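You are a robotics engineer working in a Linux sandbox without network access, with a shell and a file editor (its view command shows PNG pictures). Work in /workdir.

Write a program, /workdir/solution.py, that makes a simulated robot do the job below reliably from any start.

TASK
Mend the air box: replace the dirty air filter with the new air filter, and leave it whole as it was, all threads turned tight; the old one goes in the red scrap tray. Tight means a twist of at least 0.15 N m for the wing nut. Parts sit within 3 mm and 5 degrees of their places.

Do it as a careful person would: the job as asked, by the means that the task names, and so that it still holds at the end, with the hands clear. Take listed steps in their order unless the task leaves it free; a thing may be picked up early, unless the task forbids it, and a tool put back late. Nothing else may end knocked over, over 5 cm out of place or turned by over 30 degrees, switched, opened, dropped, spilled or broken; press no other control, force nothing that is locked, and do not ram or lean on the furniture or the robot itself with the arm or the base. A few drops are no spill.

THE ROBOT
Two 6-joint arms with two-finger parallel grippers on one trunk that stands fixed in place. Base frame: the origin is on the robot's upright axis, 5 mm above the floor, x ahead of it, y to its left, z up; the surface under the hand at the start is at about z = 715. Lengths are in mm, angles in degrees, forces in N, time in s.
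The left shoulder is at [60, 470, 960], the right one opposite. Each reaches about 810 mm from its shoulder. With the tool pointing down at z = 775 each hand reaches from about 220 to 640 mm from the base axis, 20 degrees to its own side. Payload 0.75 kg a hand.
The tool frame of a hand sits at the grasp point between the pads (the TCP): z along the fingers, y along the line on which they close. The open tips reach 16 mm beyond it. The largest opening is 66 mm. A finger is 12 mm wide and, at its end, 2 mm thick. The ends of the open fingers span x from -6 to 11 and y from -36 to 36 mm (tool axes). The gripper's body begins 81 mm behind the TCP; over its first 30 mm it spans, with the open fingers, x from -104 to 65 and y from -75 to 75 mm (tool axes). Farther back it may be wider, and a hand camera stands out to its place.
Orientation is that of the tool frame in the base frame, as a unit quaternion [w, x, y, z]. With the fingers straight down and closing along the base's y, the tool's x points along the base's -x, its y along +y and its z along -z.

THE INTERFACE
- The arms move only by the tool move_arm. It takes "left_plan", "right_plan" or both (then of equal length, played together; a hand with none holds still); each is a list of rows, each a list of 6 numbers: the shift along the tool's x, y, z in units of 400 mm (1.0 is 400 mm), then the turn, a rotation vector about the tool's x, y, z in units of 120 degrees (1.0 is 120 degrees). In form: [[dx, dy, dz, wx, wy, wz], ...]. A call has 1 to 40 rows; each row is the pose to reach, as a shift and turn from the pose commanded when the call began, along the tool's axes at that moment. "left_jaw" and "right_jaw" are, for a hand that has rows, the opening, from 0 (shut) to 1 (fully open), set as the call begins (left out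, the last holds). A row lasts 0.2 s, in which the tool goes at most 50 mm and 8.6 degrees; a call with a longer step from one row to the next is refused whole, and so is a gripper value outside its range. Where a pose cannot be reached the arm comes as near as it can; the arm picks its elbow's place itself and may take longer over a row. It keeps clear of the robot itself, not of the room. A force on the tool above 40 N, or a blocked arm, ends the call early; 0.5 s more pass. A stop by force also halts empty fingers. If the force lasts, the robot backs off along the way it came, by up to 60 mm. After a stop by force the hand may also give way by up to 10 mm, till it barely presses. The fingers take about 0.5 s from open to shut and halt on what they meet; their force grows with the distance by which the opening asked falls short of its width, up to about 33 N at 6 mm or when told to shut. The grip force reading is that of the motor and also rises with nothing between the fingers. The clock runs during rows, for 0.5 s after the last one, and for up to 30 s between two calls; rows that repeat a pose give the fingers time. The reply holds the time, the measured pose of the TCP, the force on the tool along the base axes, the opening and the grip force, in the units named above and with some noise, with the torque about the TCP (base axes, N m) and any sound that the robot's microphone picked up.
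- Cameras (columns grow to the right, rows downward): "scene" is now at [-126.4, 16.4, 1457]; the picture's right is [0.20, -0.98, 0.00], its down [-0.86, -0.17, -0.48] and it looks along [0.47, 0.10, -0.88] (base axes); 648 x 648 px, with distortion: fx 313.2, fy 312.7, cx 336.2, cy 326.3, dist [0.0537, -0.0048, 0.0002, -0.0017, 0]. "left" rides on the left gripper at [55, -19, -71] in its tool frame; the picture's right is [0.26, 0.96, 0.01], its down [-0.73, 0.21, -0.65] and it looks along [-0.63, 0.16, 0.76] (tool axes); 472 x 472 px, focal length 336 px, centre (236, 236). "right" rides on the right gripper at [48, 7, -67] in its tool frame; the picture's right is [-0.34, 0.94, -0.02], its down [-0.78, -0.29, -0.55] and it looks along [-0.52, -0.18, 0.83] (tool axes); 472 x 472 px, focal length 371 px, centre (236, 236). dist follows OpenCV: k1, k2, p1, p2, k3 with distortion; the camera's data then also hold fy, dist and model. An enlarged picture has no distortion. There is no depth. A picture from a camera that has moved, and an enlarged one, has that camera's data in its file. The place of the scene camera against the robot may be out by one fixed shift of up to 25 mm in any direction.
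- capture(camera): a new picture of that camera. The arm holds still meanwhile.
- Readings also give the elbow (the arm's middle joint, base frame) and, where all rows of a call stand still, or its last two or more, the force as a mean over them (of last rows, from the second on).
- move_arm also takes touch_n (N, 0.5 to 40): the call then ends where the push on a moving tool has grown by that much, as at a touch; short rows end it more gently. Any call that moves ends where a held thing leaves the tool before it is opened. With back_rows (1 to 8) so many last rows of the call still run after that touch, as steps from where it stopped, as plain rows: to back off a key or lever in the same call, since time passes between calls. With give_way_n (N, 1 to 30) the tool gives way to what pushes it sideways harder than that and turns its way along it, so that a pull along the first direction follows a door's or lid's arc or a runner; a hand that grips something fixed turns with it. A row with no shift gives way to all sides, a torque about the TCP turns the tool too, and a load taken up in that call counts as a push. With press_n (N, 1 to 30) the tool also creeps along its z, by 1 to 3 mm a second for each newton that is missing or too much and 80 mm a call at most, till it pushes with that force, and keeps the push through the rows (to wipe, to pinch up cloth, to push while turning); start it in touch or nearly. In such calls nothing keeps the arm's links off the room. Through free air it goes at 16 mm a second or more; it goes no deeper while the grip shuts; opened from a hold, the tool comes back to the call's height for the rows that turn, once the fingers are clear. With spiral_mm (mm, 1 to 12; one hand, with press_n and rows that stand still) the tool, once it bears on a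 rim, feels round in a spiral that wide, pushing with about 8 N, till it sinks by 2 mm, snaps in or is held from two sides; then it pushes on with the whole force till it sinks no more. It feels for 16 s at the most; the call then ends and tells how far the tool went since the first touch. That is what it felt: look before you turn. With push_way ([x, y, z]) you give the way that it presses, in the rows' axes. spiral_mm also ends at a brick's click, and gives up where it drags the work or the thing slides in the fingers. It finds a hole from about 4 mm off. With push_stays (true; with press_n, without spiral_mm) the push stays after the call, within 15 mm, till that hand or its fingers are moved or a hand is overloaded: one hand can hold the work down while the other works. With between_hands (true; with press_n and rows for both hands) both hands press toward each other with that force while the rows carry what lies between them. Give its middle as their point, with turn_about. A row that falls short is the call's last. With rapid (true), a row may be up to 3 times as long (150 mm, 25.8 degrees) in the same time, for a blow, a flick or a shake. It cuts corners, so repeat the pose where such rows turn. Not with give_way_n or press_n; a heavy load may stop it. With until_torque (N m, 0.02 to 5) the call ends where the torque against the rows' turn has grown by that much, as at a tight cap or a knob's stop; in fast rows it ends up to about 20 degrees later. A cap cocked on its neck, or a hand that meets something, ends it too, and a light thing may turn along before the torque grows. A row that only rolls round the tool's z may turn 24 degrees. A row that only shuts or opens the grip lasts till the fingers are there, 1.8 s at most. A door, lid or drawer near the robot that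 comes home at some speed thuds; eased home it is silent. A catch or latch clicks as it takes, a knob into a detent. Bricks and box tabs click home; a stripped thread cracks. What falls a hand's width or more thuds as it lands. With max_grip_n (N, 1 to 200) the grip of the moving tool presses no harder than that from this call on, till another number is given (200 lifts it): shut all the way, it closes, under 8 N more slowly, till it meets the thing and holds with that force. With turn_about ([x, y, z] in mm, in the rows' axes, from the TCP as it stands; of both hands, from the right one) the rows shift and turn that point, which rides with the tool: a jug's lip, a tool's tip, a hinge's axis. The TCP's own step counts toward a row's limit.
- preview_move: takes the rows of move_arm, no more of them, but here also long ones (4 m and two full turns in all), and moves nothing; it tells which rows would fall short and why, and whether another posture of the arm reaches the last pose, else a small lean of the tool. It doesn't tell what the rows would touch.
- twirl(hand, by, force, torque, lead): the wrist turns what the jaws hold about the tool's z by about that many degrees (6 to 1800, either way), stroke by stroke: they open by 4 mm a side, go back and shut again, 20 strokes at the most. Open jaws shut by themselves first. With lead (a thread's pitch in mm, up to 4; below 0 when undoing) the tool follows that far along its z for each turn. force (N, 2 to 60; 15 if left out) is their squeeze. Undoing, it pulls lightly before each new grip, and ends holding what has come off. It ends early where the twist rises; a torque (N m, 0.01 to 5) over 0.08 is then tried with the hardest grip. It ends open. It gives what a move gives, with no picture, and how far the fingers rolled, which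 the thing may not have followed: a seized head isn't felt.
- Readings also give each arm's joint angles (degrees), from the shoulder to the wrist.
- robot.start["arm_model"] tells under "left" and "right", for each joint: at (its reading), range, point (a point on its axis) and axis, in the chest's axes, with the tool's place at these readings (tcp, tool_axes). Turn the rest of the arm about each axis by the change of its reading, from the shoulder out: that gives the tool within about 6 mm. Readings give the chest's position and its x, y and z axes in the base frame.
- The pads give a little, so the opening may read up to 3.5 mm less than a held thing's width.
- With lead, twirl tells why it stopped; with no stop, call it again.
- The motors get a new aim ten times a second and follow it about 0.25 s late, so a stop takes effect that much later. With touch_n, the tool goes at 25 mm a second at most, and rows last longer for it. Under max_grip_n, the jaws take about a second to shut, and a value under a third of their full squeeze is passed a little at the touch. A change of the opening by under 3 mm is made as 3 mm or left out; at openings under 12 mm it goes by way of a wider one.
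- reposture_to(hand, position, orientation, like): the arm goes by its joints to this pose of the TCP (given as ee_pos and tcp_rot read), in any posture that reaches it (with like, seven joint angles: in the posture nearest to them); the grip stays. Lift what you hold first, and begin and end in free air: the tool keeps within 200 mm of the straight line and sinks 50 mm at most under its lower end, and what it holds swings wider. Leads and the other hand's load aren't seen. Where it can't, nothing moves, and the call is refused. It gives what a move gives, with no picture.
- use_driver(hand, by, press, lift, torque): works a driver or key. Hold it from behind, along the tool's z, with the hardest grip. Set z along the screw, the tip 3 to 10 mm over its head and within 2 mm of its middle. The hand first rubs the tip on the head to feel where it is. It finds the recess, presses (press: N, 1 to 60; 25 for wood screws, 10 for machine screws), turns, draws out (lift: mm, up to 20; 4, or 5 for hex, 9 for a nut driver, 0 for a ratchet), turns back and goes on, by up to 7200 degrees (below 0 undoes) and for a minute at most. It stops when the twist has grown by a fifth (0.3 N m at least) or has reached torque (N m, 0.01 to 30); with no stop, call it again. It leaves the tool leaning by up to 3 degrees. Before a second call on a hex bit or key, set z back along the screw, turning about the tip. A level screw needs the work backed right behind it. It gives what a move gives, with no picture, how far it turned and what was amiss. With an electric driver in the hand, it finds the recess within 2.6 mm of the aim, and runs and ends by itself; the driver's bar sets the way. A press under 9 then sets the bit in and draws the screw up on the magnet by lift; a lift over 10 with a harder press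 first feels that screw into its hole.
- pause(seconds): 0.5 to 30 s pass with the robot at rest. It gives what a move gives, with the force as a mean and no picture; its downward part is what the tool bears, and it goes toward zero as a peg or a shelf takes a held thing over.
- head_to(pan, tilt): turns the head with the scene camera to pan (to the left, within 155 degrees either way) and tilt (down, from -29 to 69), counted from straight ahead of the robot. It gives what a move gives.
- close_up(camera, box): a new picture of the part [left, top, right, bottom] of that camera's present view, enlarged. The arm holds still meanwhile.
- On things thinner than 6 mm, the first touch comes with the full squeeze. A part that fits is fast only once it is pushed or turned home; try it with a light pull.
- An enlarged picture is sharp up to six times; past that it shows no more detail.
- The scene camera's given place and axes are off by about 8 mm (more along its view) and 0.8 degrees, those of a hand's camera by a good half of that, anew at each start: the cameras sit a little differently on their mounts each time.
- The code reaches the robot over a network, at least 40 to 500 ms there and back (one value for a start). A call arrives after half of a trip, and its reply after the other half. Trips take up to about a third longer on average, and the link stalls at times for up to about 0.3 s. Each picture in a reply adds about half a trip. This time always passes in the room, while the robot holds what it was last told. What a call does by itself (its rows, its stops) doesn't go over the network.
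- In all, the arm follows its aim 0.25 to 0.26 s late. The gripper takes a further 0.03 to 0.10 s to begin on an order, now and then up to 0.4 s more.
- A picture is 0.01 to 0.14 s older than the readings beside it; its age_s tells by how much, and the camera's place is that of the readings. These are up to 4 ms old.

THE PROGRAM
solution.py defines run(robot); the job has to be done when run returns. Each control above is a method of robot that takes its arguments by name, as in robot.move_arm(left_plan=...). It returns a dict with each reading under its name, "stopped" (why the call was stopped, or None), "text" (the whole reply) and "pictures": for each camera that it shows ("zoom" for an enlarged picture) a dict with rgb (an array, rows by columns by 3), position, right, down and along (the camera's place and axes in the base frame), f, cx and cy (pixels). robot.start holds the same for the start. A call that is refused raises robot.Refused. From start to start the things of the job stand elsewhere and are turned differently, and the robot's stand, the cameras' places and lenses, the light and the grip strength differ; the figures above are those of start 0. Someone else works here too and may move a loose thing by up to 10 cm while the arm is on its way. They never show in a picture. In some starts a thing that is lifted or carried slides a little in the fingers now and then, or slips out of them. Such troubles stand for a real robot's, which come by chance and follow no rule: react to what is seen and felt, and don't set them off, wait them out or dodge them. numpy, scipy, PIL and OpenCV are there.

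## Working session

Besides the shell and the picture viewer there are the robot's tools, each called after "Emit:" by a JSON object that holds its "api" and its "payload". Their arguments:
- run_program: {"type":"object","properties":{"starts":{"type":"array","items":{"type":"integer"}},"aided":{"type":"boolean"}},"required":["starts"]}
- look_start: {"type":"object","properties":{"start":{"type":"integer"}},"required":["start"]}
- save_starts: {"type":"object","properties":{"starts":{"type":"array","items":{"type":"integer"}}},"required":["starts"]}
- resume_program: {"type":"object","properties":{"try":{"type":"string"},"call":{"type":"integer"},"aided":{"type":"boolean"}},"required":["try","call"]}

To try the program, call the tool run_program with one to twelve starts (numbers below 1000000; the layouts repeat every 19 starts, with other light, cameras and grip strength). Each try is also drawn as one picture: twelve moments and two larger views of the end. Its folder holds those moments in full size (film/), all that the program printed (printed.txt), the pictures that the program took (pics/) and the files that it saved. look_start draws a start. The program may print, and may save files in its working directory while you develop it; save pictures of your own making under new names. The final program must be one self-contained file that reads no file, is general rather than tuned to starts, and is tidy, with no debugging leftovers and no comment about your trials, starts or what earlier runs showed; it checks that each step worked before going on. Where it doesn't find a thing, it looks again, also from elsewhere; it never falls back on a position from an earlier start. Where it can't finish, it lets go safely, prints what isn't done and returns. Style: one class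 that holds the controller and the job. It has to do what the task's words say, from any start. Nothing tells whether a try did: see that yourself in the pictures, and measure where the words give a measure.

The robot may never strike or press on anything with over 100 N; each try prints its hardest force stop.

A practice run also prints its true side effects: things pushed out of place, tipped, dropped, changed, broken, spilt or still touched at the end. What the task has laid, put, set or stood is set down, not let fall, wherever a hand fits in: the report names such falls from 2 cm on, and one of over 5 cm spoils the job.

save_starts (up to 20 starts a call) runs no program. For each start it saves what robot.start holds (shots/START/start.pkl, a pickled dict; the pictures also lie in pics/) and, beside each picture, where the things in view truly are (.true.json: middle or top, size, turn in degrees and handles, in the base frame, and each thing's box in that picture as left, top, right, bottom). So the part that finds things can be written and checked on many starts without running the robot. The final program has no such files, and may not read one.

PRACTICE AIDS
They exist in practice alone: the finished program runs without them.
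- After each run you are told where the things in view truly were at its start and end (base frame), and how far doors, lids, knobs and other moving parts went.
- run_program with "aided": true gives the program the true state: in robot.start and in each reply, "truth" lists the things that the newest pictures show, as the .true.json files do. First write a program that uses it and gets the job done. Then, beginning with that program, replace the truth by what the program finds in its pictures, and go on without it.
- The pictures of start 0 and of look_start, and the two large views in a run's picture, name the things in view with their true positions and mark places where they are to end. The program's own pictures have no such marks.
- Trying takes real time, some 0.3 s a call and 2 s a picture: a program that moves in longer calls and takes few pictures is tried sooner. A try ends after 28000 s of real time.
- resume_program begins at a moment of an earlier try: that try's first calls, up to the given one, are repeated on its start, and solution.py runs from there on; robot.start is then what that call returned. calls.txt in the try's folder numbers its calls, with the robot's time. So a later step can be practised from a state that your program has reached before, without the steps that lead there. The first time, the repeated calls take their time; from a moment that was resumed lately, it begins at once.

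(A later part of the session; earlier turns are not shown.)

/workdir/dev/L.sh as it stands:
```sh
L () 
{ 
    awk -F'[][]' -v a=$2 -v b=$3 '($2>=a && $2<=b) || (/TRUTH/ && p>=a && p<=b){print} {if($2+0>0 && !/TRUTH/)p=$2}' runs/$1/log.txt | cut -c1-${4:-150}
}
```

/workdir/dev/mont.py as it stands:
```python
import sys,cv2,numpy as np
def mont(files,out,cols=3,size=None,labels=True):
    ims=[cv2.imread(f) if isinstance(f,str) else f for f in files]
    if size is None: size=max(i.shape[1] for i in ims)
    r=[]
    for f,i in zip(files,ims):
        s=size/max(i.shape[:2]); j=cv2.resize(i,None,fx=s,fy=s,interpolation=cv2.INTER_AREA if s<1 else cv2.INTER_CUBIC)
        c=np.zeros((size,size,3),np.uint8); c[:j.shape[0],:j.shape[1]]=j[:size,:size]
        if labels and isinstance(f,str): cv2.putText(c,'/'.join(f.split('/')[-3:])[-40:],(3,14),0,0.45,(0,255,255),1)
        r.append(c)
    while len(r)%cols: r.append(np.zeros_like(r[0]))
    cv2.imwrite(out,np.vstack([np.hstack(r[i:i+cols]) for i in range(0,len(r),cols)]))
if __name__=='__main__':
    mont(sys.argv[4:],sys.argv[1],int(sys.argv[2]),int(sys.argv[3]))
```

```bash
cd /workdir && . dev/L.sh; L 029_start16 660 675 130 | grep -v "wfit\|watch_"; L 029_start0 606 700 130 | grep "regist\|find\|seek\|observe\|watch_\|wfit" | head -32
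```

```text
[665]   #163 registered_ s q 0.86 [419.1 98.6 716.7 104.5 0.3] chg [0.2 0.3 -0.5 0.1 0.3 0.2] 
[666]   #164 registered_ s q 0.91 [419.1 98.5 716.9 104.4 0.1] chg [0.4 -0.1 -0.3 0 0.1 -0.2] 
[667]   #165 registered_ l q 0.81 [421.5 103.2 710.2 102.5 1.9] chg [2.6 4.8 -7 1.9 -0.2 -1.9] 
[668]   #166 registered_ l q 0.81 [419.4 97 715.9 102.1 1] chg [0.5 -1.5 -1.3 0.8 -0.5 -2.3] 
[669]   #167 registered_ r q 0.71 [419.5 100.2 715.7 104.5 0.3] chg [0.7 1.7 -1.5 0.2 -0.2 0.1] 
[670]   #168 registered_ r q 0.85 [419.5 102.4 715 104.3 0.3] chg [0.6 3.9 -2.2 0.1 -0.3 0] 
[673]   #169 seek_cover slr q 0.45 [419.6 98.1 757.4 104.9 0.2] chg [-0.2 0.7 0 0.2 -0.1 0.4] 
[606]   #163 registered_ s q 0.78 [336.4 -1.1 716.3 39.4 1.3] chg [-0.8 0.9 1.1 -1 -0.7 -0.5] 
[607]   #164 registered_ l q 0.94 [337 -0.2 716.3 40 0.7] chg [-0.1 0.9 1.2 -0.3 -0.6 0.6] 
[608]   #165 registered_ l q 0.80 [336.7 -0.2 715.1 39 0.7] chg [-0.3 0.9 0 0.7 -0.2 -0.4] 
[609]   #166 registered_ r q 0.58 [381 18.8 717.3 35.5 6.5] chg [44 19.8 2.2 6.1 -2.3 -3.8] 
[610]   #167 registered_ r q 0.58 [335.6 -12.5 721 40.1 1.1] chg [-1.5 -11.4 5.9 0.5 1 0.6] 
[613]   #168 seek_cover slr q 0.44 [335.7 -3 757.7 39.4 2.1] chg [-2.5 0.2 2.7 2.1 1.8 0.6] 
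[619]   #169 seek_cover slr q 0.28 [354.4 18.6 722.8 35.2 40.3] chg [4.5 -44.5 7.7 -40.5 -2.9 24.5] 
[622]   #170 seek_cover slr q 0.29 [365.1 26.2 723.5 39.1 40.5] chg [9.2 -36.9 8.3 -42.1 -5 58.2] 3s
[625]   #171 seek_cover slr q 0.30 [363.1 24.5 723.5 39.1 40.6] chg [13.2 -38.6 8.4 -29.8 -27.6 -10.7] 3s
[628]   #172 seek_cover slr q 0.28 [364 25.3 723.4 39 40.5] chg [8.1 -37.8 8.3 -12.8 -41.2 -68.1] 3s
[634]   #173 seek_cover slr q 0.40 [337.8 -4 753.6 38.8 2.3] chg [-6.1 4.9 6.5 0.5 2.3 -0.1] 3s
[637]   #174 seek_cover slr q 0.45 [335.4 -2.4 757.7 39.4 2.8] chg [-8.9 14.4 -2.7 16.2 13 0.6] 
[640]   #175 seek_cover slr q 0.45 [335.6 -2.3 757.7 39.5 2.8] chg [13.5 3.2 1.2 10.8 -15.1 24] 
[643]   #176 seek_cover slr q 0.55 [335.6 -3.1 757.9 39.4 2] chg [10.1 -14.1 -2.5 -12.4 -10.1 0.6] 3s
[649]   #177 seek_cover slr q 0.34 [313.9 322.8 713.8 88.8 1.6] chg [6 -4.3 -1.3 -1 -1.3 -10] 3s
[652]   #178 seek_cover slr q 0.15 [328.2 274.8 715.7 -10.7 2.6] chg [2.3 1.7 0.6 1.9 -1.8 -1.4] 3s
[655]   #179 seek_cover slr q 0.23 [381 289.9 714.1 1.5 1.1] chg [1.1 10.8 -1 1 0.5 -13.3] 4s
[658]   #180 seek_cover slr q 0.34 [405.6 324.4 715.7 89.9 16.2] chg [25.7 9.3 0.6 -7.9 -14.8 50.8] 3s
[658]   find astray [-2.4 -0.7 2.8 -0.1 2] true [-0.1 1.4 0.6 0 0]
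[659]   #181 registered_ s q 0.82 [337.4 -1.9 715 39.8 0.7] chg [0.4 -0.8 -0.2 0 0.7 0.3] 
[660]   #182 registered_ s q 0.79 [335.4 -1.4 718.6 39.4 0.7] chg [-1.9 0.5 3.5 -0.7 -0.1 -0.4] 
[661]   #183 registered_ l q 0.98 [337 -0.2 716 40.6 0.8] chg [-0.5 1.2 0.9 -0.7 -0.4 1.2] 
[662]   #184 registered_ l q 0.75 [336.7 0.7 716.3 39.6 0.2] chg [-0.8 2 1.2 0.2 0 0.3] 
[663]   #185 registered_ r q 0.83 [336.9 -1.6 715.6 39.7 0.3] chg [-0.6 -0.2 0.5 -0.2 0.2 0.4] 
[664]   #186 registered_ r q 0.61 [337.1 -6 718.4 39.9 0.5] chg [-0.4 -4.6 3.2 -0.2 0.5 0.5] 
[685]   #191 wfit_box s q 0.62 [337.3 -1.5 715.1 39.4 0] chg [-0.2 -0.2 0 0 0 0] 
[685]   #192 watch_cover s q 0.78 [336 -5.3 843.6 39.2 3.4] chg [-0.3 -4.5 0 2.7 1.8 0.1] 
[686]   #193 wfit_box l q 0.88 [338.5 -2.4 715.1 40.2 0] chg [1 -1.1 0 0 0 0.8] 
[686]   #194 watch_cover l q 0.83 [337.4 -0.4 843.6 40.3 1.8] chg [1.1 0.5 0 -1.8 -0.7 1.2] 
[686]   observe True [-2.2 -3.6 85.8 -1.1 1.4] true [-2.4 3.3 88.6 -1 0] link [2.3 -5.9 -2.7]
[688]   #195 wfit_box s q 0.60 [337.3 -1.5 715.1 39.4 0] chg [-0.2 -0.2 0 0 0 0] 
[688]   #196 watch_cover s q 0.78 [336.5 -1.6 842.3 39.8 1.3] chg [0.6 -0.1 0 1.1 0.6 0.5] 
```

```bash
cd /workdir && d=runs/029_start16; e=runs/029_start0; python3 dev/mont.py /tmp/m.png 3 520 $d/166_*.jpg $d/168_*.jpg $e/167_*.jpg $e/182_*.jpg $e/184_*.jpg $e/196_*.jpg
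```

```text
(no output)
```

View /tmp/m.png

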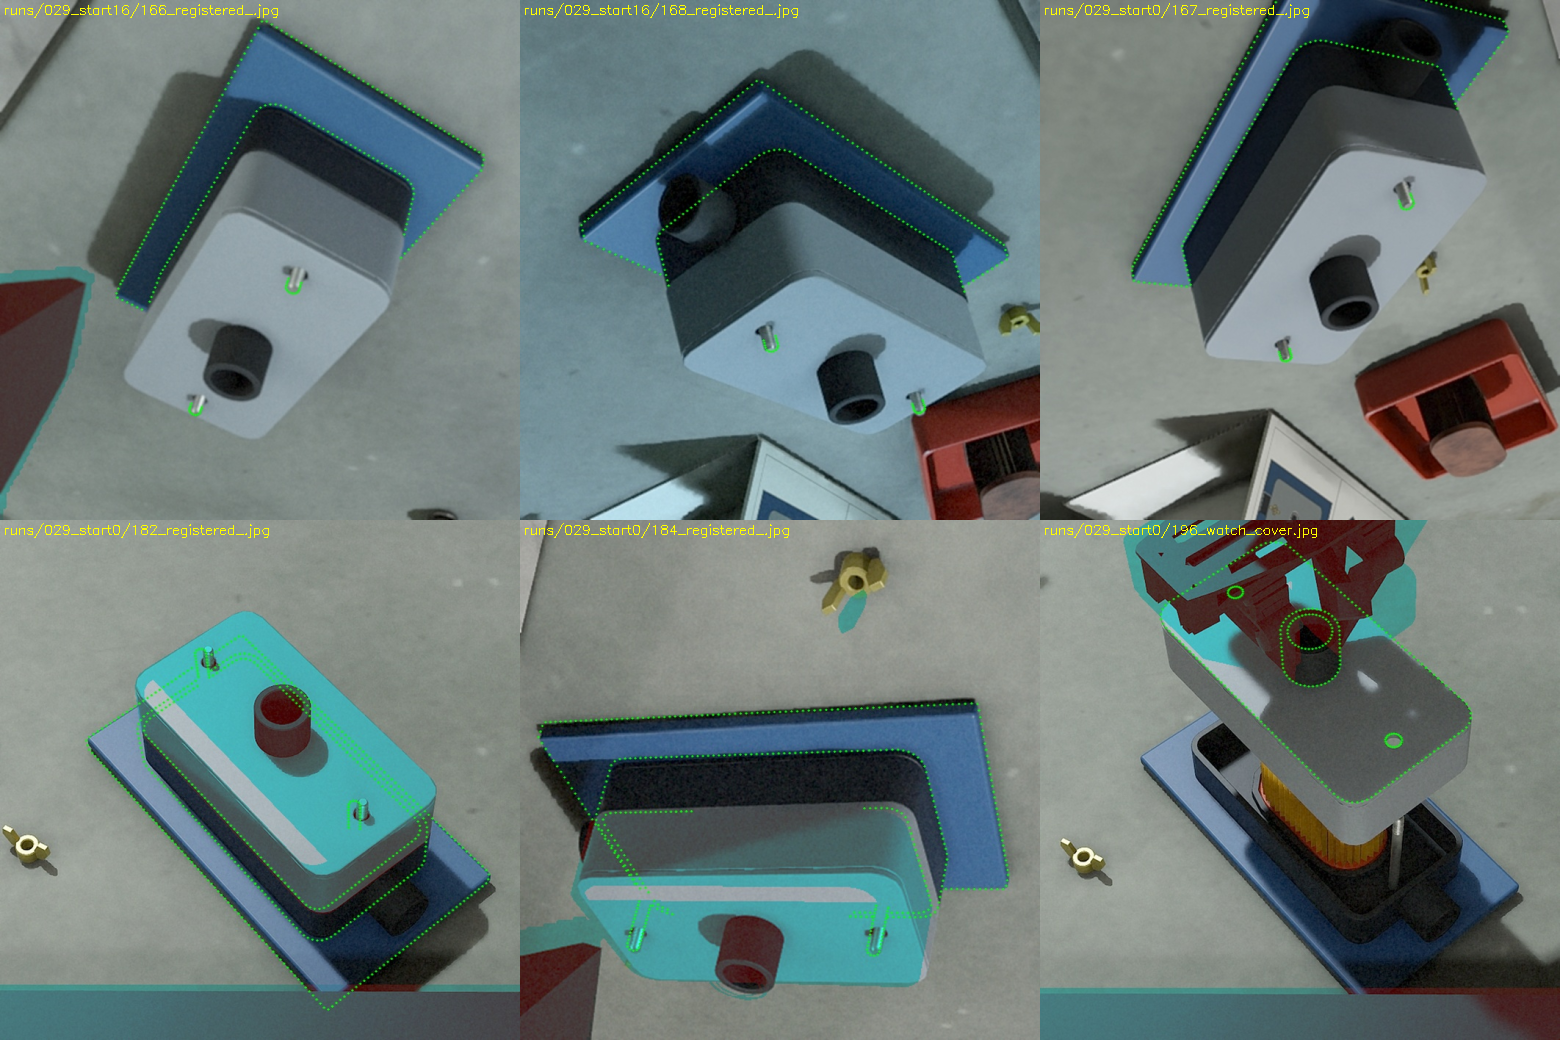

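```bash
cd /workdir && python3 - <<'E'
import cv2,glob,numpy as np
ims=[cv2.imread(glob.glob(f)[0]) for f in ('runs/029_start16/169_*','runs/029_start0/168_*')]
cv2.imwrite('/tmp/m.png',cv2.resize(np.vstack(ims),None,fx=.8,fy=.8,interpolation=cv2.INTER_AREA))
E
```

```text
(no output)
```

View /tmp/m.png

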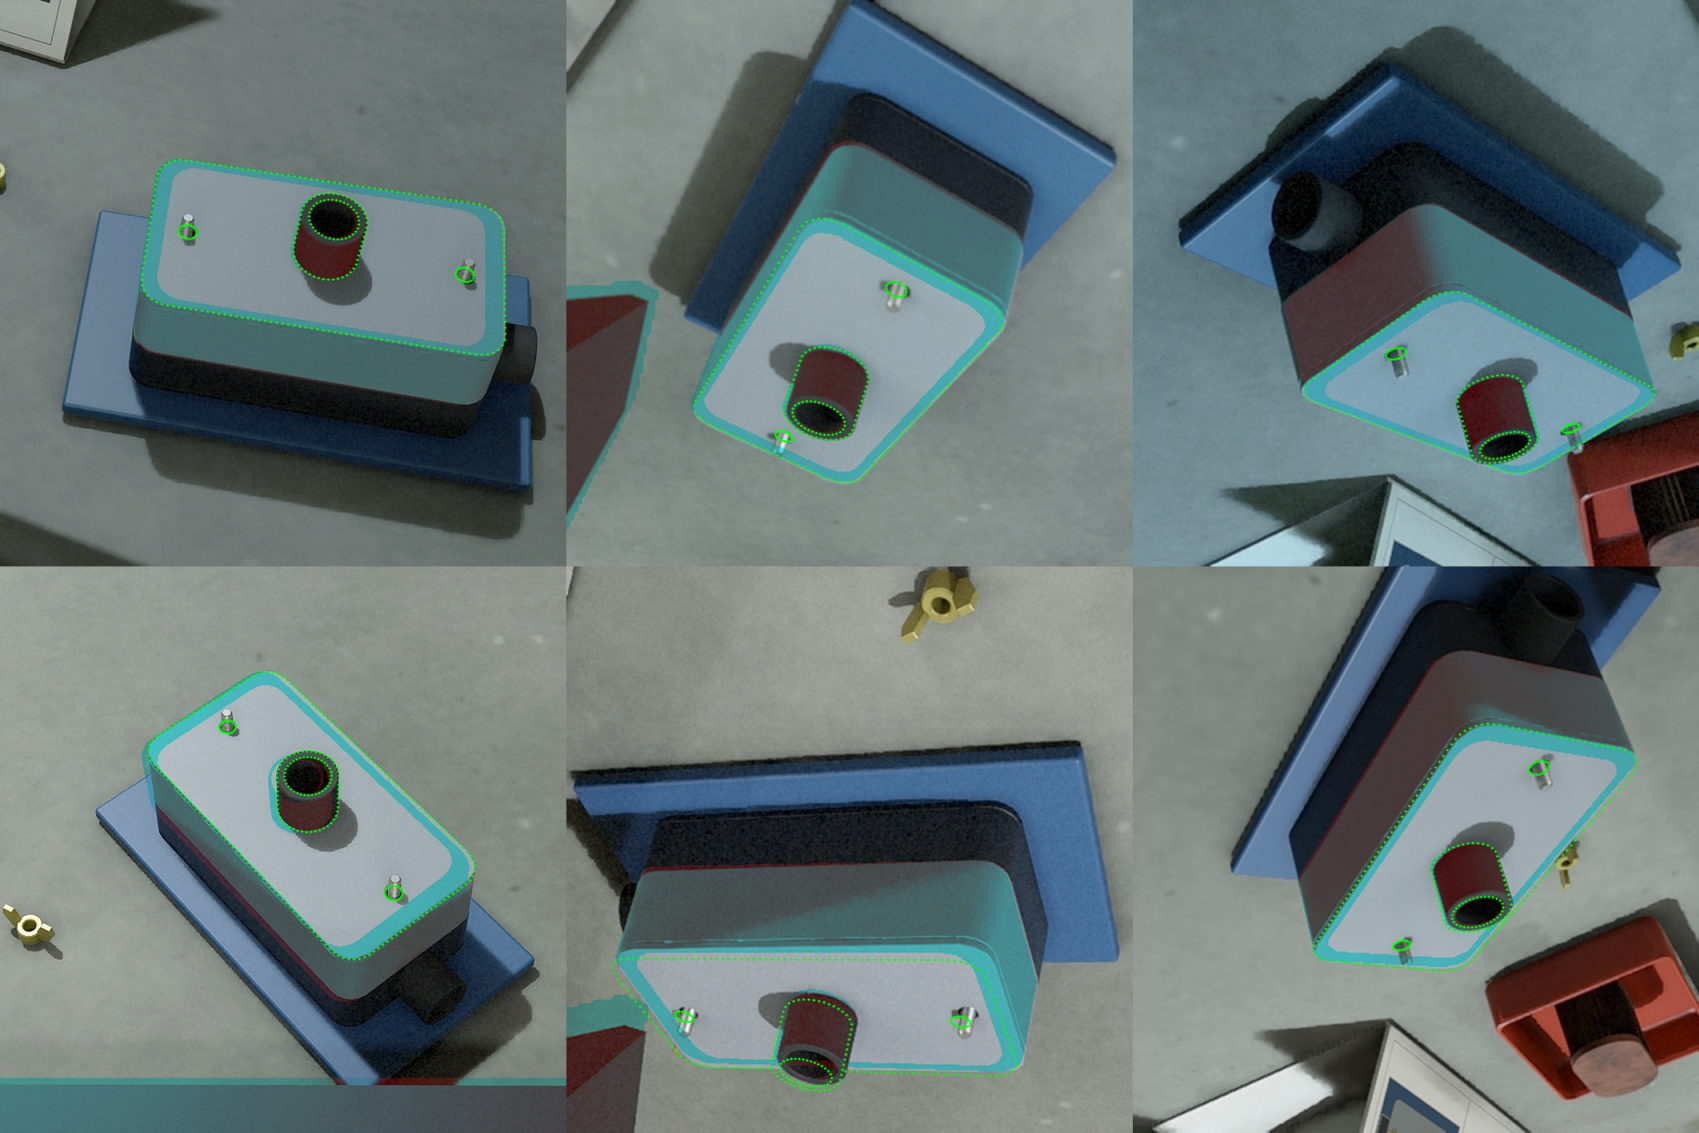

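```bash
cd /workdir && wc -l src/*.py && cat mk.sh && cat src/a_vision.py
```

```text
  443 src/a_vision.py
 1144 src/b_job.py
  107 src/c_debug.py
 1694 total
#!/bin/bash
cd /workdir; cat src/a_vision.py src/b_job.py src/c_debug.py "$@" > solution.py; python3 -c "import ast;ast.parse(open('/workdir/solution.py').read())"
"""Replace the air filter of an air box with two soft arms.

Things are known by their shape: a model is a list of convex parts whose outlines are matched to
edges in the pictures. Poses are 4x4 matrices in the base frame, in mm; angles are in degrees.
"""
import itertools
from contextlib import suppress
from types import SimpleNamespace

import cv2
import numpy as np
from numpy.linalg import inv, norm
from scipy.linalg import block_diag
from scipy.spatial.transform import Rotation


# ---------------------------------------------------------------- geometry

def shift(x=0.0, y=0.0, z=0.0):
    pose = np.eye(4)
    pose[:3, 3] = x, y, z
    return pose


def turn(x=0.0, y=0.0, z=0.0):
    """The turn by a rotation vector."""
    pose = np.eye(4)
    pose[:3, :3] = cv2.Rodrigues(np.radians([x, y, z]))[0]
    return pose


def frame(position, axes):
    pose = shift(*position)
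    pose[:3, :3] = Rotation.from_matrix(np.asarray(axes)[:3, :3]).as_matrix()
    return pose


def apply(pose, points):
    return np.asarray(points, float) @ pose[:3, :3].T + pose[:3, 3]


def turn_of(pose):
    return Rotation.from_matrix(pose[:3, :3]).as_rotvec(degrees=True)


def yaw_of(pose):
    return np.degrees(np.arctan2(pose[1, 0], pose[0, 0]))


def tilt_of(pose):
    return np.degrees(np.arccos(np.clip(pose[2, 2], -1, 1)))


def level(pose):
    return shift(*pose[:3, 3]) @ turn(z=yaw_of(pose))


def nudged(pose, change, pivot=None):
    """The pose shifted by change[:3] and turned by change[3:] about a pivot, all in base axes."""
    pivot = pose[:3, 3] if pivot is None else pivot
    return shift(*(pivot + change[:3])) @ turn(*change[3:]) @ shift(*-pivot) @ pose


def blend(first, second, part):
    return nudged(first, part * np.r_[second[:3, 3] - first[:3, 3], turn_of(second @ inv(first))])


def apart(first, second):
    """The level distance between two poses."""
    return norm(first[:2, 3] - second[:2, 3])


def wrap(angle, period=360):
    return (angle + period / 2) % period - period / 2


# ---------------------------------------------------------------- shapes

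LIGHT, DARK, BLUE, YELLOW, RED, CONTRAST = range(6)


def prism(half_length, half_width, radius, bottom, top, x=0.0):
    """Corner points of an upright prism over a rounded rectangle."""
    angles = np.radians((np.arange(4)[:, None] * 90 + np.linspace(0.01, 89.99, 7)).ravel())
    rays = np.c_[np.cos(angles), np.sin(angles)]
    ring = np.sign(rays) * [half_length - radius, half_width - radius] + radius * rays + [x, 0]
    return np.array([[*point, z] for z in (bottom, top) for point in ring])


def wing(side):
    profile = ((5.9, 1.0), (11.1, 3.1), (15.4, 10.8), (14.5, 16.9), (9.2, 16.9), (5.3, 8.1))
    return np.array([[side * x, y, z] for x, z in profile for y in (-1.4, 1.4)])


def stud(length):
    """So much of a stud's end, in the frame of its tight nut."""
    return [(np.vstack([prism(3, 3, 3, 11 - length, 10), prism(2, 2, 2, 11, 11)]), CONTRAST, 8),
            (prism(3.5, 3.5, 3.5, 9 - length, 10.5 - length), None, 8)]


def fingers(opening):
    """Both fingers in the tool frame: their ends have outlines, the rest only hides."""
    def piece(side, *cuts):
        return np.array([[x, side * (opening / 2 + y), z] for z, xs, ys in cuts for x in xs for y in ys])

    tip, neck = (16, (0.3, 10), (0, 1.5)), (-8, (-7.6, 15.3), (1.9, 11.3))
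    collar, root = (-7, (-9, 17), (0, 13)), (-60, (-30, 20), (0, 55))
    return [part for side in (1, -1)
            for part in ((piece(side, tip, neck), DARK, 0), (piece(side, collar, root), None, 1))]


def placed(model, pose, cue=True):
    """The model moved to a pose; without cue it only hides what lies behind it."""
    return [(apply(pose, points), look if cue else None, layer) for points, look, layer in model]


def corners(model, pose=np.eye(4)):
    return apply(pose, np.vstack([part[0] for part in model]))


def resting(model, attitude):
    """The model turned to an attitude, with its middle over the origin and its lowest point level with it."""
    middle = apply(attitude, [0, 0, corners(model)[:, 2].max() / 2])
    return shift(*-middle[:2], -corners(model, attitude)[:, 2].min()) @ attitude


# A part is (corner points, how it stands out from what is behind it, layer).
# It hides the outlines of the other parts up to its own layer.
BASE = [(prism(109.8, 59.1, 1, 1.3, 10.3), BLUE, 0), (prism(82.2, 43, 12.3, 10.3, 40), DARK, 1),
        (prism(78.6, 39.4, 9, 40, 40), DARK, 2)]
FILTER = [(prism(45.8, 23.5, 23.5, 0, 5), RED, 3), (prism(43, 21, 21, 5, 50), None, 3),
          (prism(45.8, 23.5, 23.5, 50.2, 55.2), RED, 4)]
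COVER = [(prism(82, 43, 12.5, 0, 40), None, 5), (prism(82, 42.8, 12.5, 40, 40), CONTRAST, 6),
         (prism(14.9, 14.9, 14.9, 40, 66), DARK, 10), (prism(11.3, 11.3, 11.3, 66, 66), DARK, 11)]
HOLES = [(prism(4.1, 4.1, 4.1, 40, 40, x), DARK, 7) for x in (-64, 64)]
NUT = [(prism(6.8, 6.8, 6.8, 0.2, 8.4), YELLOW, 9), (wing(1), YELLOW, 9), (wing(-1), YELLOW, 9)]
LUMP = [(prism(7, 7, 7, 1, 11), YELLOW, 0)]  # a nut that lies any way up
TRAY = [(np.vstack([prism(76, 56, 10, 0, 0), prism(79.3, 59.3, 10, 33, 35)]), RED, 0)]
DECK = [(prism(86, 600, 1, 835, 835, 86), None, 0)]  # the robot's own, in the base frame
PALM = [(points, None, 0) for points in (prism(23, 76, 5, -108, -78), prism(34, 34, 34, -260, -85),
                                         prism(42, 25, 10, -140, -85, -64), prism(23, 22, 10, -82, -58, 43))]


# ---------------------------------------------------------------- vision

def picture(data, camera, whole=None):
    """A picture with one plane for each way in which a part can stand out; whole is what it enlarges."""
    colours = cv2.split(cv2.GaussianBlur(np.float32(data["rgb"]), (0, 0), 1.0))
    red, green, blue = colours
    total = red + green + blue + 30
    light = np.log(total)
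    glare = np.clip(3.3 * cv2.morphologyEx(light, cv2.MORPH_TOPHAT, np.ones((21, 21))) - 0.33, 0, 1)
    glare *= np.clip((np.minimum(red, green) - 140) / 50, 0, 1)
    planes = [light, -light, 3 * (blue - red) / total, 2 * (red + green - 2 * blue) / total + 0.6 * glare,
              3 * (red - green) / total]
    axes = np.transpose([data["right"], data["down"], data["along"]])
    pic = SimpleNamespace(camera=camera, colours=colours, planes=planes, clear=np.ones_like(light), focal=data["f"],
                          centre=np.array([data["cx"], data["cy"]]) - 0.5, pose=frame(data["position"], axes), fix=np.eye(4))
    pic.whole = whole or pic
    scale = pic.focal / pic.whole.focal
    pic.clear = cv2.warpAffine(pic.whole.clear, np.c_[scale * np.eye(2), pic.centre - scale * pic.whole.centre],
                               light.shape[::-1], borderMode=cv2.BORDER_REPLICATE)
    return pic


def moved(pic, change):
    """A copy of the picture with its camera's pose corrected."""
    return SimpleNamespace(**{**vars(pic), "pose": change @ pic.pose, "fix": change @ pic.fix, "clear": pic.clear.copy()})


def project(pic, points):
    seen = apply(inv(pic.pose), points)
    return seen[..., :2] / np.maximum(seen[..., 2:], 1.0) * pic.focal + pic.centre


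def sample(plane, pixels):
    """Values of a plane at pixels of any shape; zero outside of the picture."""
    flat = np.float32(pixels).reshape(-1, 2)
    rows = np.resize(flat, (len(flat) // 1024 + 1, 1024, 2))
    return cv2.remap(plane, rows, None, cv2.INTER_LINEAR).ravel()[:len(flat)].reshape(pixels.shape[:-1])


def silhouette(pic, points):
    pixels = np.int32(np.clip(project(pic, points), -20000, 20000))
    return cv2.fillConvexPoly(np.zeros(pic.clear.shape, np.uint8), cv2.convexHull(pixels), 1) > 0


def hide(pic, model, pose):
    """Leave out of all matching what lies behind this model."""
    for points, _, _ in placed(model, pose):
        pic.clear[silhouette(pic, points)] = 0


def outline(model, eye, spacing):
    """Points on the visible outlines of a model, the outlines' directions there, and their cues."""
    facing = Rotation.align_vectors([[0, 0, 1]], [-eye / norm(eye)])[0].as_matrix()

    def flatten(points):
        rays = (points - eye) @ facing.T
        return np.float32(rays[:, :2] / np.maximum(rays[:, 2:], 1.0) * norm(eye))

    rings = [points[cv2.convexHull(flatten(points), returnPoints=False).ravel()] for points, _, _ in model]
    flats = [flatten(ring) for ring in rings]
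    found = []
    for ring, flat, (_, cue, layer) in zip(rings, flats, model):
        if cue is None:
            continue
        lengths = norm(np.roll(flat, -1, 0) - flat, axis=1)
        ends = np.cumsum(lengths)
        number = int((ends[-1] + 40) / spacing)
        marks = (np.arange(number) + 0.5) / number * ends[-1]
        side = np.searchsorted(ends, marks)
        ways = (np.roll(ring, -1, 0) - ring)[side]
        points = ring[side] + ways * (1 - (ends[side] - marks) / lengths[side])[:, None]
        covers = [other for other, part in zip(flats, model) if other is not flat and part[2] >= layer]
        keep = np.array([all(cv2.pointPolygonTest(other, spot.tolist(), True) < -0.7 for other in covers)
                         for spot in flatten(points)])
        found.append((points[keep], (ways / norm(ways, axis=1)[:, None])[keep], np.full(keep.sum(), cue)))
    return [np.concatenate(column) for column in zip(*found)]


def traced(pic, model, pose, spacing=3):
    """The outline at a pose: its points, their pixels, the outward normals there and the cues."""
    points, ways, cues = outline(model, apply(inv(pose), pic.pose[:3, 3]), spacing)
    pixels = project(pic, apply(pose, points))
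    along = project(pic, apply(pose, points + 0.1 * ways)) - pixels
    normals = along[:, ::-1] * [1, -1] / (norm(along, axis=1)[:, None] + 1e-9)
    return points, pixels, normals, cues


def steps(pic, cues, inside, outside):
    """How much more the inside pixels show each cue than the outside ones; cues go by the first axis."""
    result = np.zeros(inside.shape[:-1], np.float32)
    for cue in np.unique(cues):
        rises = [sample(pic.planes[plane], inside[cues == cue]) - sample(pic.planes[plane], outside[cues == cue])
                 for plane in ((LIGHT, RED) if cue == CONTRAST else (cue,))]
        result[cues == cue] = norm(rises, axis=0) if cue == CONTRAST else rises[0]
    return result


def in_view(pic, model, pose):
    """The part of the traced outline that nothing hides."""
    points, pixels, normals, cues = traced(pic, model, pose)
    seen = sample(pic.clear, pixels - 4 * normals) * sample(pic.clear, pixels + 4 * normals) > 0.99
    return points[seen], pixels[seen], normals[seen], cues[seen]


def nearest_edges(pic, model, pose, reach):
    """For each outline point in view: the best edge within reach, with its normal and weight."""
    points, pixels, normals, cues = in_view(pic, model, pose)
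    if not len(points):
        return points, pixels, normals, cues
    offsets = np.arange(-reach - 1, reach + 2)
    across = normals[:, None, None]
    spots = pixels[:, None, None] + across * offsets[:, None, None] + across[..., ::-1] * [[-1, 1], [0, 0], [1, -1]]
    slope = norm([(sample(plane, spots - across) - sample(plane, spots + across)).mean(2) for plane in pic.colours],
                 axis=0)
    inside, outside = spots[:, 1:-1] - 3 * across, spots[:, 1:-1] + 3 * across
    middle = slope[:, 1:-1]
    strength = np.tanh(steps(pic, cues, inside, outside).mean(2) / 0.2) * np.clip((middle - 2) / 6, 0, 1)
    strength *= (middle >= slope[:, :-2]) & (middle > slope[:, 2:])
    strength *= (sample(pic.clear, inside) * sample(pic.clear, outside)).min(2) > 0.99
    best = (strength * middle ** 0.2 * np.exp(-0.5 * (offsets[1:-1] / reach) ** 2)).argmax(1)
    rows = np.arange(len(best))
    before, peak, after = (slope[rows, best + k] for k in range(3))
    offset = offsets[best + 1] + np.clip(0.5 * (before - after) / np.minimum(before - 2 * peak + after, -1e-6), -1, 1)
    return points, pixels + normals * offset[:, None], normals, np.clip(2.5 * strength[rows, best] - 0.25, 0, 1)


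def fit(pics, model, guess, doubt, reaches=(8, 5, 3, 3)):
    """Refine a pose in one or more pictures; doubt is the guess's error in x, y, z and about them.

    Returns the pose and the share of the outline in view that lies on an edge.
    """
    change, prior = np.zeros(6), np.diag(np.array(doubt, float) ** -2)
    for reach in reaches:
        found = [nearest_edges(pic, model, nudged(guess, change), reach) for pic in pics]
        weights = np.concatenate([each[3] for each in found])
        if len(weights) < 6:
            return guess, 0.0

        def misses(trial):
            pose = nudged(guess, trial)
            return np.concatenate([((project(pic, apply(pose, points)) - edges) * normals).sum(1)
                                   for pic, (points, edges, normals, _) in zip(pics, found)])

        for round_ in range(4):
            miss = misses(change)
            slopes = np.array([misses(change + 1e-3 * unit) - miss for unit in np.eye(6)]) / 1e-3
            spread = max(reach / (2 + round_), 1.0)
            trust = weights / (1 + (miss / spread) ** 2) ** 2 / spread ** 2
            change -= np.linalg.solve(slopes * trust @ slopes.T + prior, slopes @ (trust * miss) + prior @ change)
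    expected = max(len(weights) + 2, sum(len(traced(pic, model, guess)[0]) for pic in pics) / 4)
    return nudged(guess, change), ((abs(misses(change)) < 1.8) * weights).sum() / expected


def merits(pic, model, guess, shifts, step):
    """For each shift of a guess: how much of its outline shows its cues, and how much of it counts."""
    points, _, normals, cues = traced(pic, model, guess, 4 + 1.5 * step)
    points = apply(guess, points)
    pixels = project(pic, points[:, None] + shifts)
    gap = np.maximum(0.8 * step * pic.focal / norm(points - pic.pose[:3, 3], axis=1), 1.5)
    inside, outside = (pixels + sign * (normals * gap[:, None])[:, None] for sign in (-1, 1))
    seen = sample(pic.clear, inside) * sample(pic.clear, outside) > 0.99
    merit = np.tanh(steps(pic, cues, inside, outside) / 0.4) * np.where(cues == CONTRAST, 0.5, 1)[:, None]
    return (merit * seen).sum(0), seen.sum(0) + 0.2 * len(points) + 1


def search(pics, model, guesses, span, step, keep=4):
    """The most likely few poses among the guesses shifted level by up to span."""
    line = np.arange(-(span // step), span // step + 1) * step
    shifts = np.array([[x, y, 0.0] for x in line for y in line])
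    ranked = []
    for guess in guesses:
        scores = np.divide(*np.sum([merits(pic, model, guess, shifts, step) for pic in pics], axis=0))
        ranked += [(scores[k], shift(*shifts[k]) @ guess) for k in np.argsort(-scores)[:12 * keep]]
    chosen = []
    for _, pose in sorted(ranked, key=lambda entry: -entry[0]):
        if all(norm((pose - other)[:3, 3]) > 2.5 * step or norm(turn_of(pose @ inv(other))) > 25 for other in chosen):
            chosen.append(pose)
            if len(chosen) == keep:
                break
    return chosen


def match(pics, model, guesses, span, step, doubt, keep=4):
    """The best fitting pose near the guesses, and its quality.

    The first guess wins unless it is clearly beaten by a pose that shows about as much of the model.
    """
    scale = pics[0].focal / norm(guesses[0][:3, 3] - pics[0].pose[:3, 3])
    reaches = [reach for reach in (20, 12) if reach < 3 * step * scale] + [8, 5, 3, 3]
    fits = [fit(pics, model, guesses[0], doubt)]
    fits += [fit(pics, model, start, doubt, reaches) for start in search(pics, model, guesses, span, step, keep)]
    shown = np.array([1 + sum(len(in_view(pic, model, pose)[0]) for pic in pics) for pose, _ in fits])
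    scores = [quality for _, quality in fits] * np.clip(1.15 * shown / shown[0], 0.7, 1)
    scores[0] += 0.06
    return fits[scores.argmax()]


def turned(pose, most, step):
    """The pose itself and its turns about the upright, by up to most either way."""
    return [nudged(pose, np.r_[0, 0, 0, 0, 0, yaw]) for yaw in sorted(np.arange(-most, most + 1, step), key=abs)]


# ---------------------------------------------------------------- arm kinematics

DOWN = turn(y=180)
JOINTS = [0, 1, 3, 4, 5, 6]  # the third of the seven readings is no joint
TOOL_LENGTH = 199.7          # from the wrist to the TCP
EASY_REACH = 590             # from the shoulder to the wrist
ROLL_LIMIT = 170


def forward(arm, angles):
    """The tool's pose at these joint angles, and its Jacobian."""
    chain, axes, pivots = arm.chest, [], []
    for joint, angle in zip(JOINTS, angles):
        axis, pivot = np.array(arm.model["axis"][joint]), np.array(arm.model["point"][joint])
        axes.append(chain[:3, :3] @ axis)
        pivots.append(apply(chain, pivot))
        chain = chain @ shift(*pivot) @ turn(*(axis / norm(axis) * (angle - arm.model["at"][joint]))) @ shift(*-pivot)
    pose = chain @ arm.tip
    return pose, np.radians(np.c_[np.cross(axes, pose[:3, 3] - pivots), TOOL_LENGTH * np.array(axes)].T)


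def backward(arm, pose, angles):
    """The joint angles for a pose, next to the given ones."""
    for _ in range(30):
        reached, jacobian = forward(arm, angles)
        miss = np.r_[(pose - reached)[:3, 3], TOOL_LENGTH * np.radians(turn_of(pose @ inv(reached)))]
        if norm(miss) < 0.01:
            break
        change = np.linalg.solve(jacobian.T @ jacobian + 1e-3 * np.eye(6), jacobian.T @ miss)
        angles = angles + change * min(1, 10 / abs(change).max())
    return angles


def lag(arm, angles, ways):
    """Where weight and friction leave each joint against its aim, after moving down (-1) or up (1)."""
    upper, fore = np.sin(np.radians([angles[1] + 11.3, angles[1] + angles[2]])) - [0, 1]
    falling = arm.bias[0] + [-0.13, -1.59 - 1.67 * upper - 0.72 * fore, -0.8, -0.15, -0.24, -0.17]
    rising = arm.bias[1] + [0.13, 0.07 - 0.41 * upper - 0.12 * fore, 0.03, 0.16, 0.28, 0.13]
    return (falling + rising + ways * (rising - falling)) / 2


def lean_of(pose):
    """The smallest turn that takes the upright to the pose's z."""
    axis = np.cross([0, 0, 1], pose[:3, 2])
    return axis / (norm(axis) + 1e-12) * tilt_of(pose)


def stance(arm, pose):
    """A tool pose as the wrist's place from the shoulder, its bearing, the lean and the roll against the bearing."""
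    wrist = apply(pose, [0, 0, -TOOL_LENGTH]) - arm.shoulder
    bearing, lean = np.degrees(np.arctan2(wrist[1], wrist[0])), lean_of(pose @ DOWN)
    return wrist, bearing, lean, wrap(yaw_of(turn(*-lean) @ pose @ DOWN) - bearing)


def full_reach(wrists):
    """How far from the shoulder the wrist gets in these directions; downward, the shoulder's range limits it."""
    dips = np.degrees(np.arctan2(-wrists[..., 2], norm(wrists[..., :2], axis=-1)))
    return 606 * np.cos(np.radians(np.maximum(8.7, 12 + dips)))


def within_reach(arm, pose, pivot=None):
    """The pose, leaned toward the shoulder about a pivot as far as the arm needs."""
    for _ in range(240):
        wrist = stance(arm, pose)[0]
        if norm(wrist) <= full_reach(wrist):
            break
        pose = nudged(pose, np.r_[0, 0, 0, wrist[1], -wrist[0], 0] * 0.25 / norm(wrist[:2]), pivot)
    return pose


def path(arm, start, goal, pace):
    """Poses on which the wrist goes straight and rolls the way that avoids its limit."""
    (wrist, bearing, lean, roll), (wrist_end, bearing_end, lean_end, roll_end) = stance(arm, start), stance(arm, goal)
    swing = wrap(bearing_end - bearing) + np.clip(roll_end, -ROLL_LIMIT - 3, ROLL_LIMIT + 3) - roll
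    count = int(max(norm((goal - start)[:3, 3]) / pace, abs(swing) / 7, norm(lean_end - lean) / 3)) + 1
    return [shift(*(arm.shoulder + wrist + part * (wrist_end - wrist))) @ turn(*(lean + part * (lean_end - lean)))
            @ turn(z=bearing + roll + part * swing) @ DOWN @ shift(z=TOOL_LENGTH)
            for part in np.arange(1, count + 1) / count]


# ---------------------------------------------------------------- the table from above

CELL = 5
GRID = np.dstack(np.meshgrid(np.arange(0, 850, CELL), np.arange(-750, 750, CELL)))


def cells(points):
    return (np.asarray(points)[..., :2] - GRID[0, 0]) / CELL


def footprint(points):
    patch = np.zeros(GRID.shape[:2], np.uint8)
    return cv2.fillConvexPoly(patch, cv2.convexHull(np.int32(cells(points).round())), 1) > 0


def grown(chart, margin):
    size = 2 * round(margin / CELL) + 1
    return cv2.dilate(np.float32(chart), cv2.getStructuringElement(cv2.MORPH_ELLIPSE, (size, size)))
```

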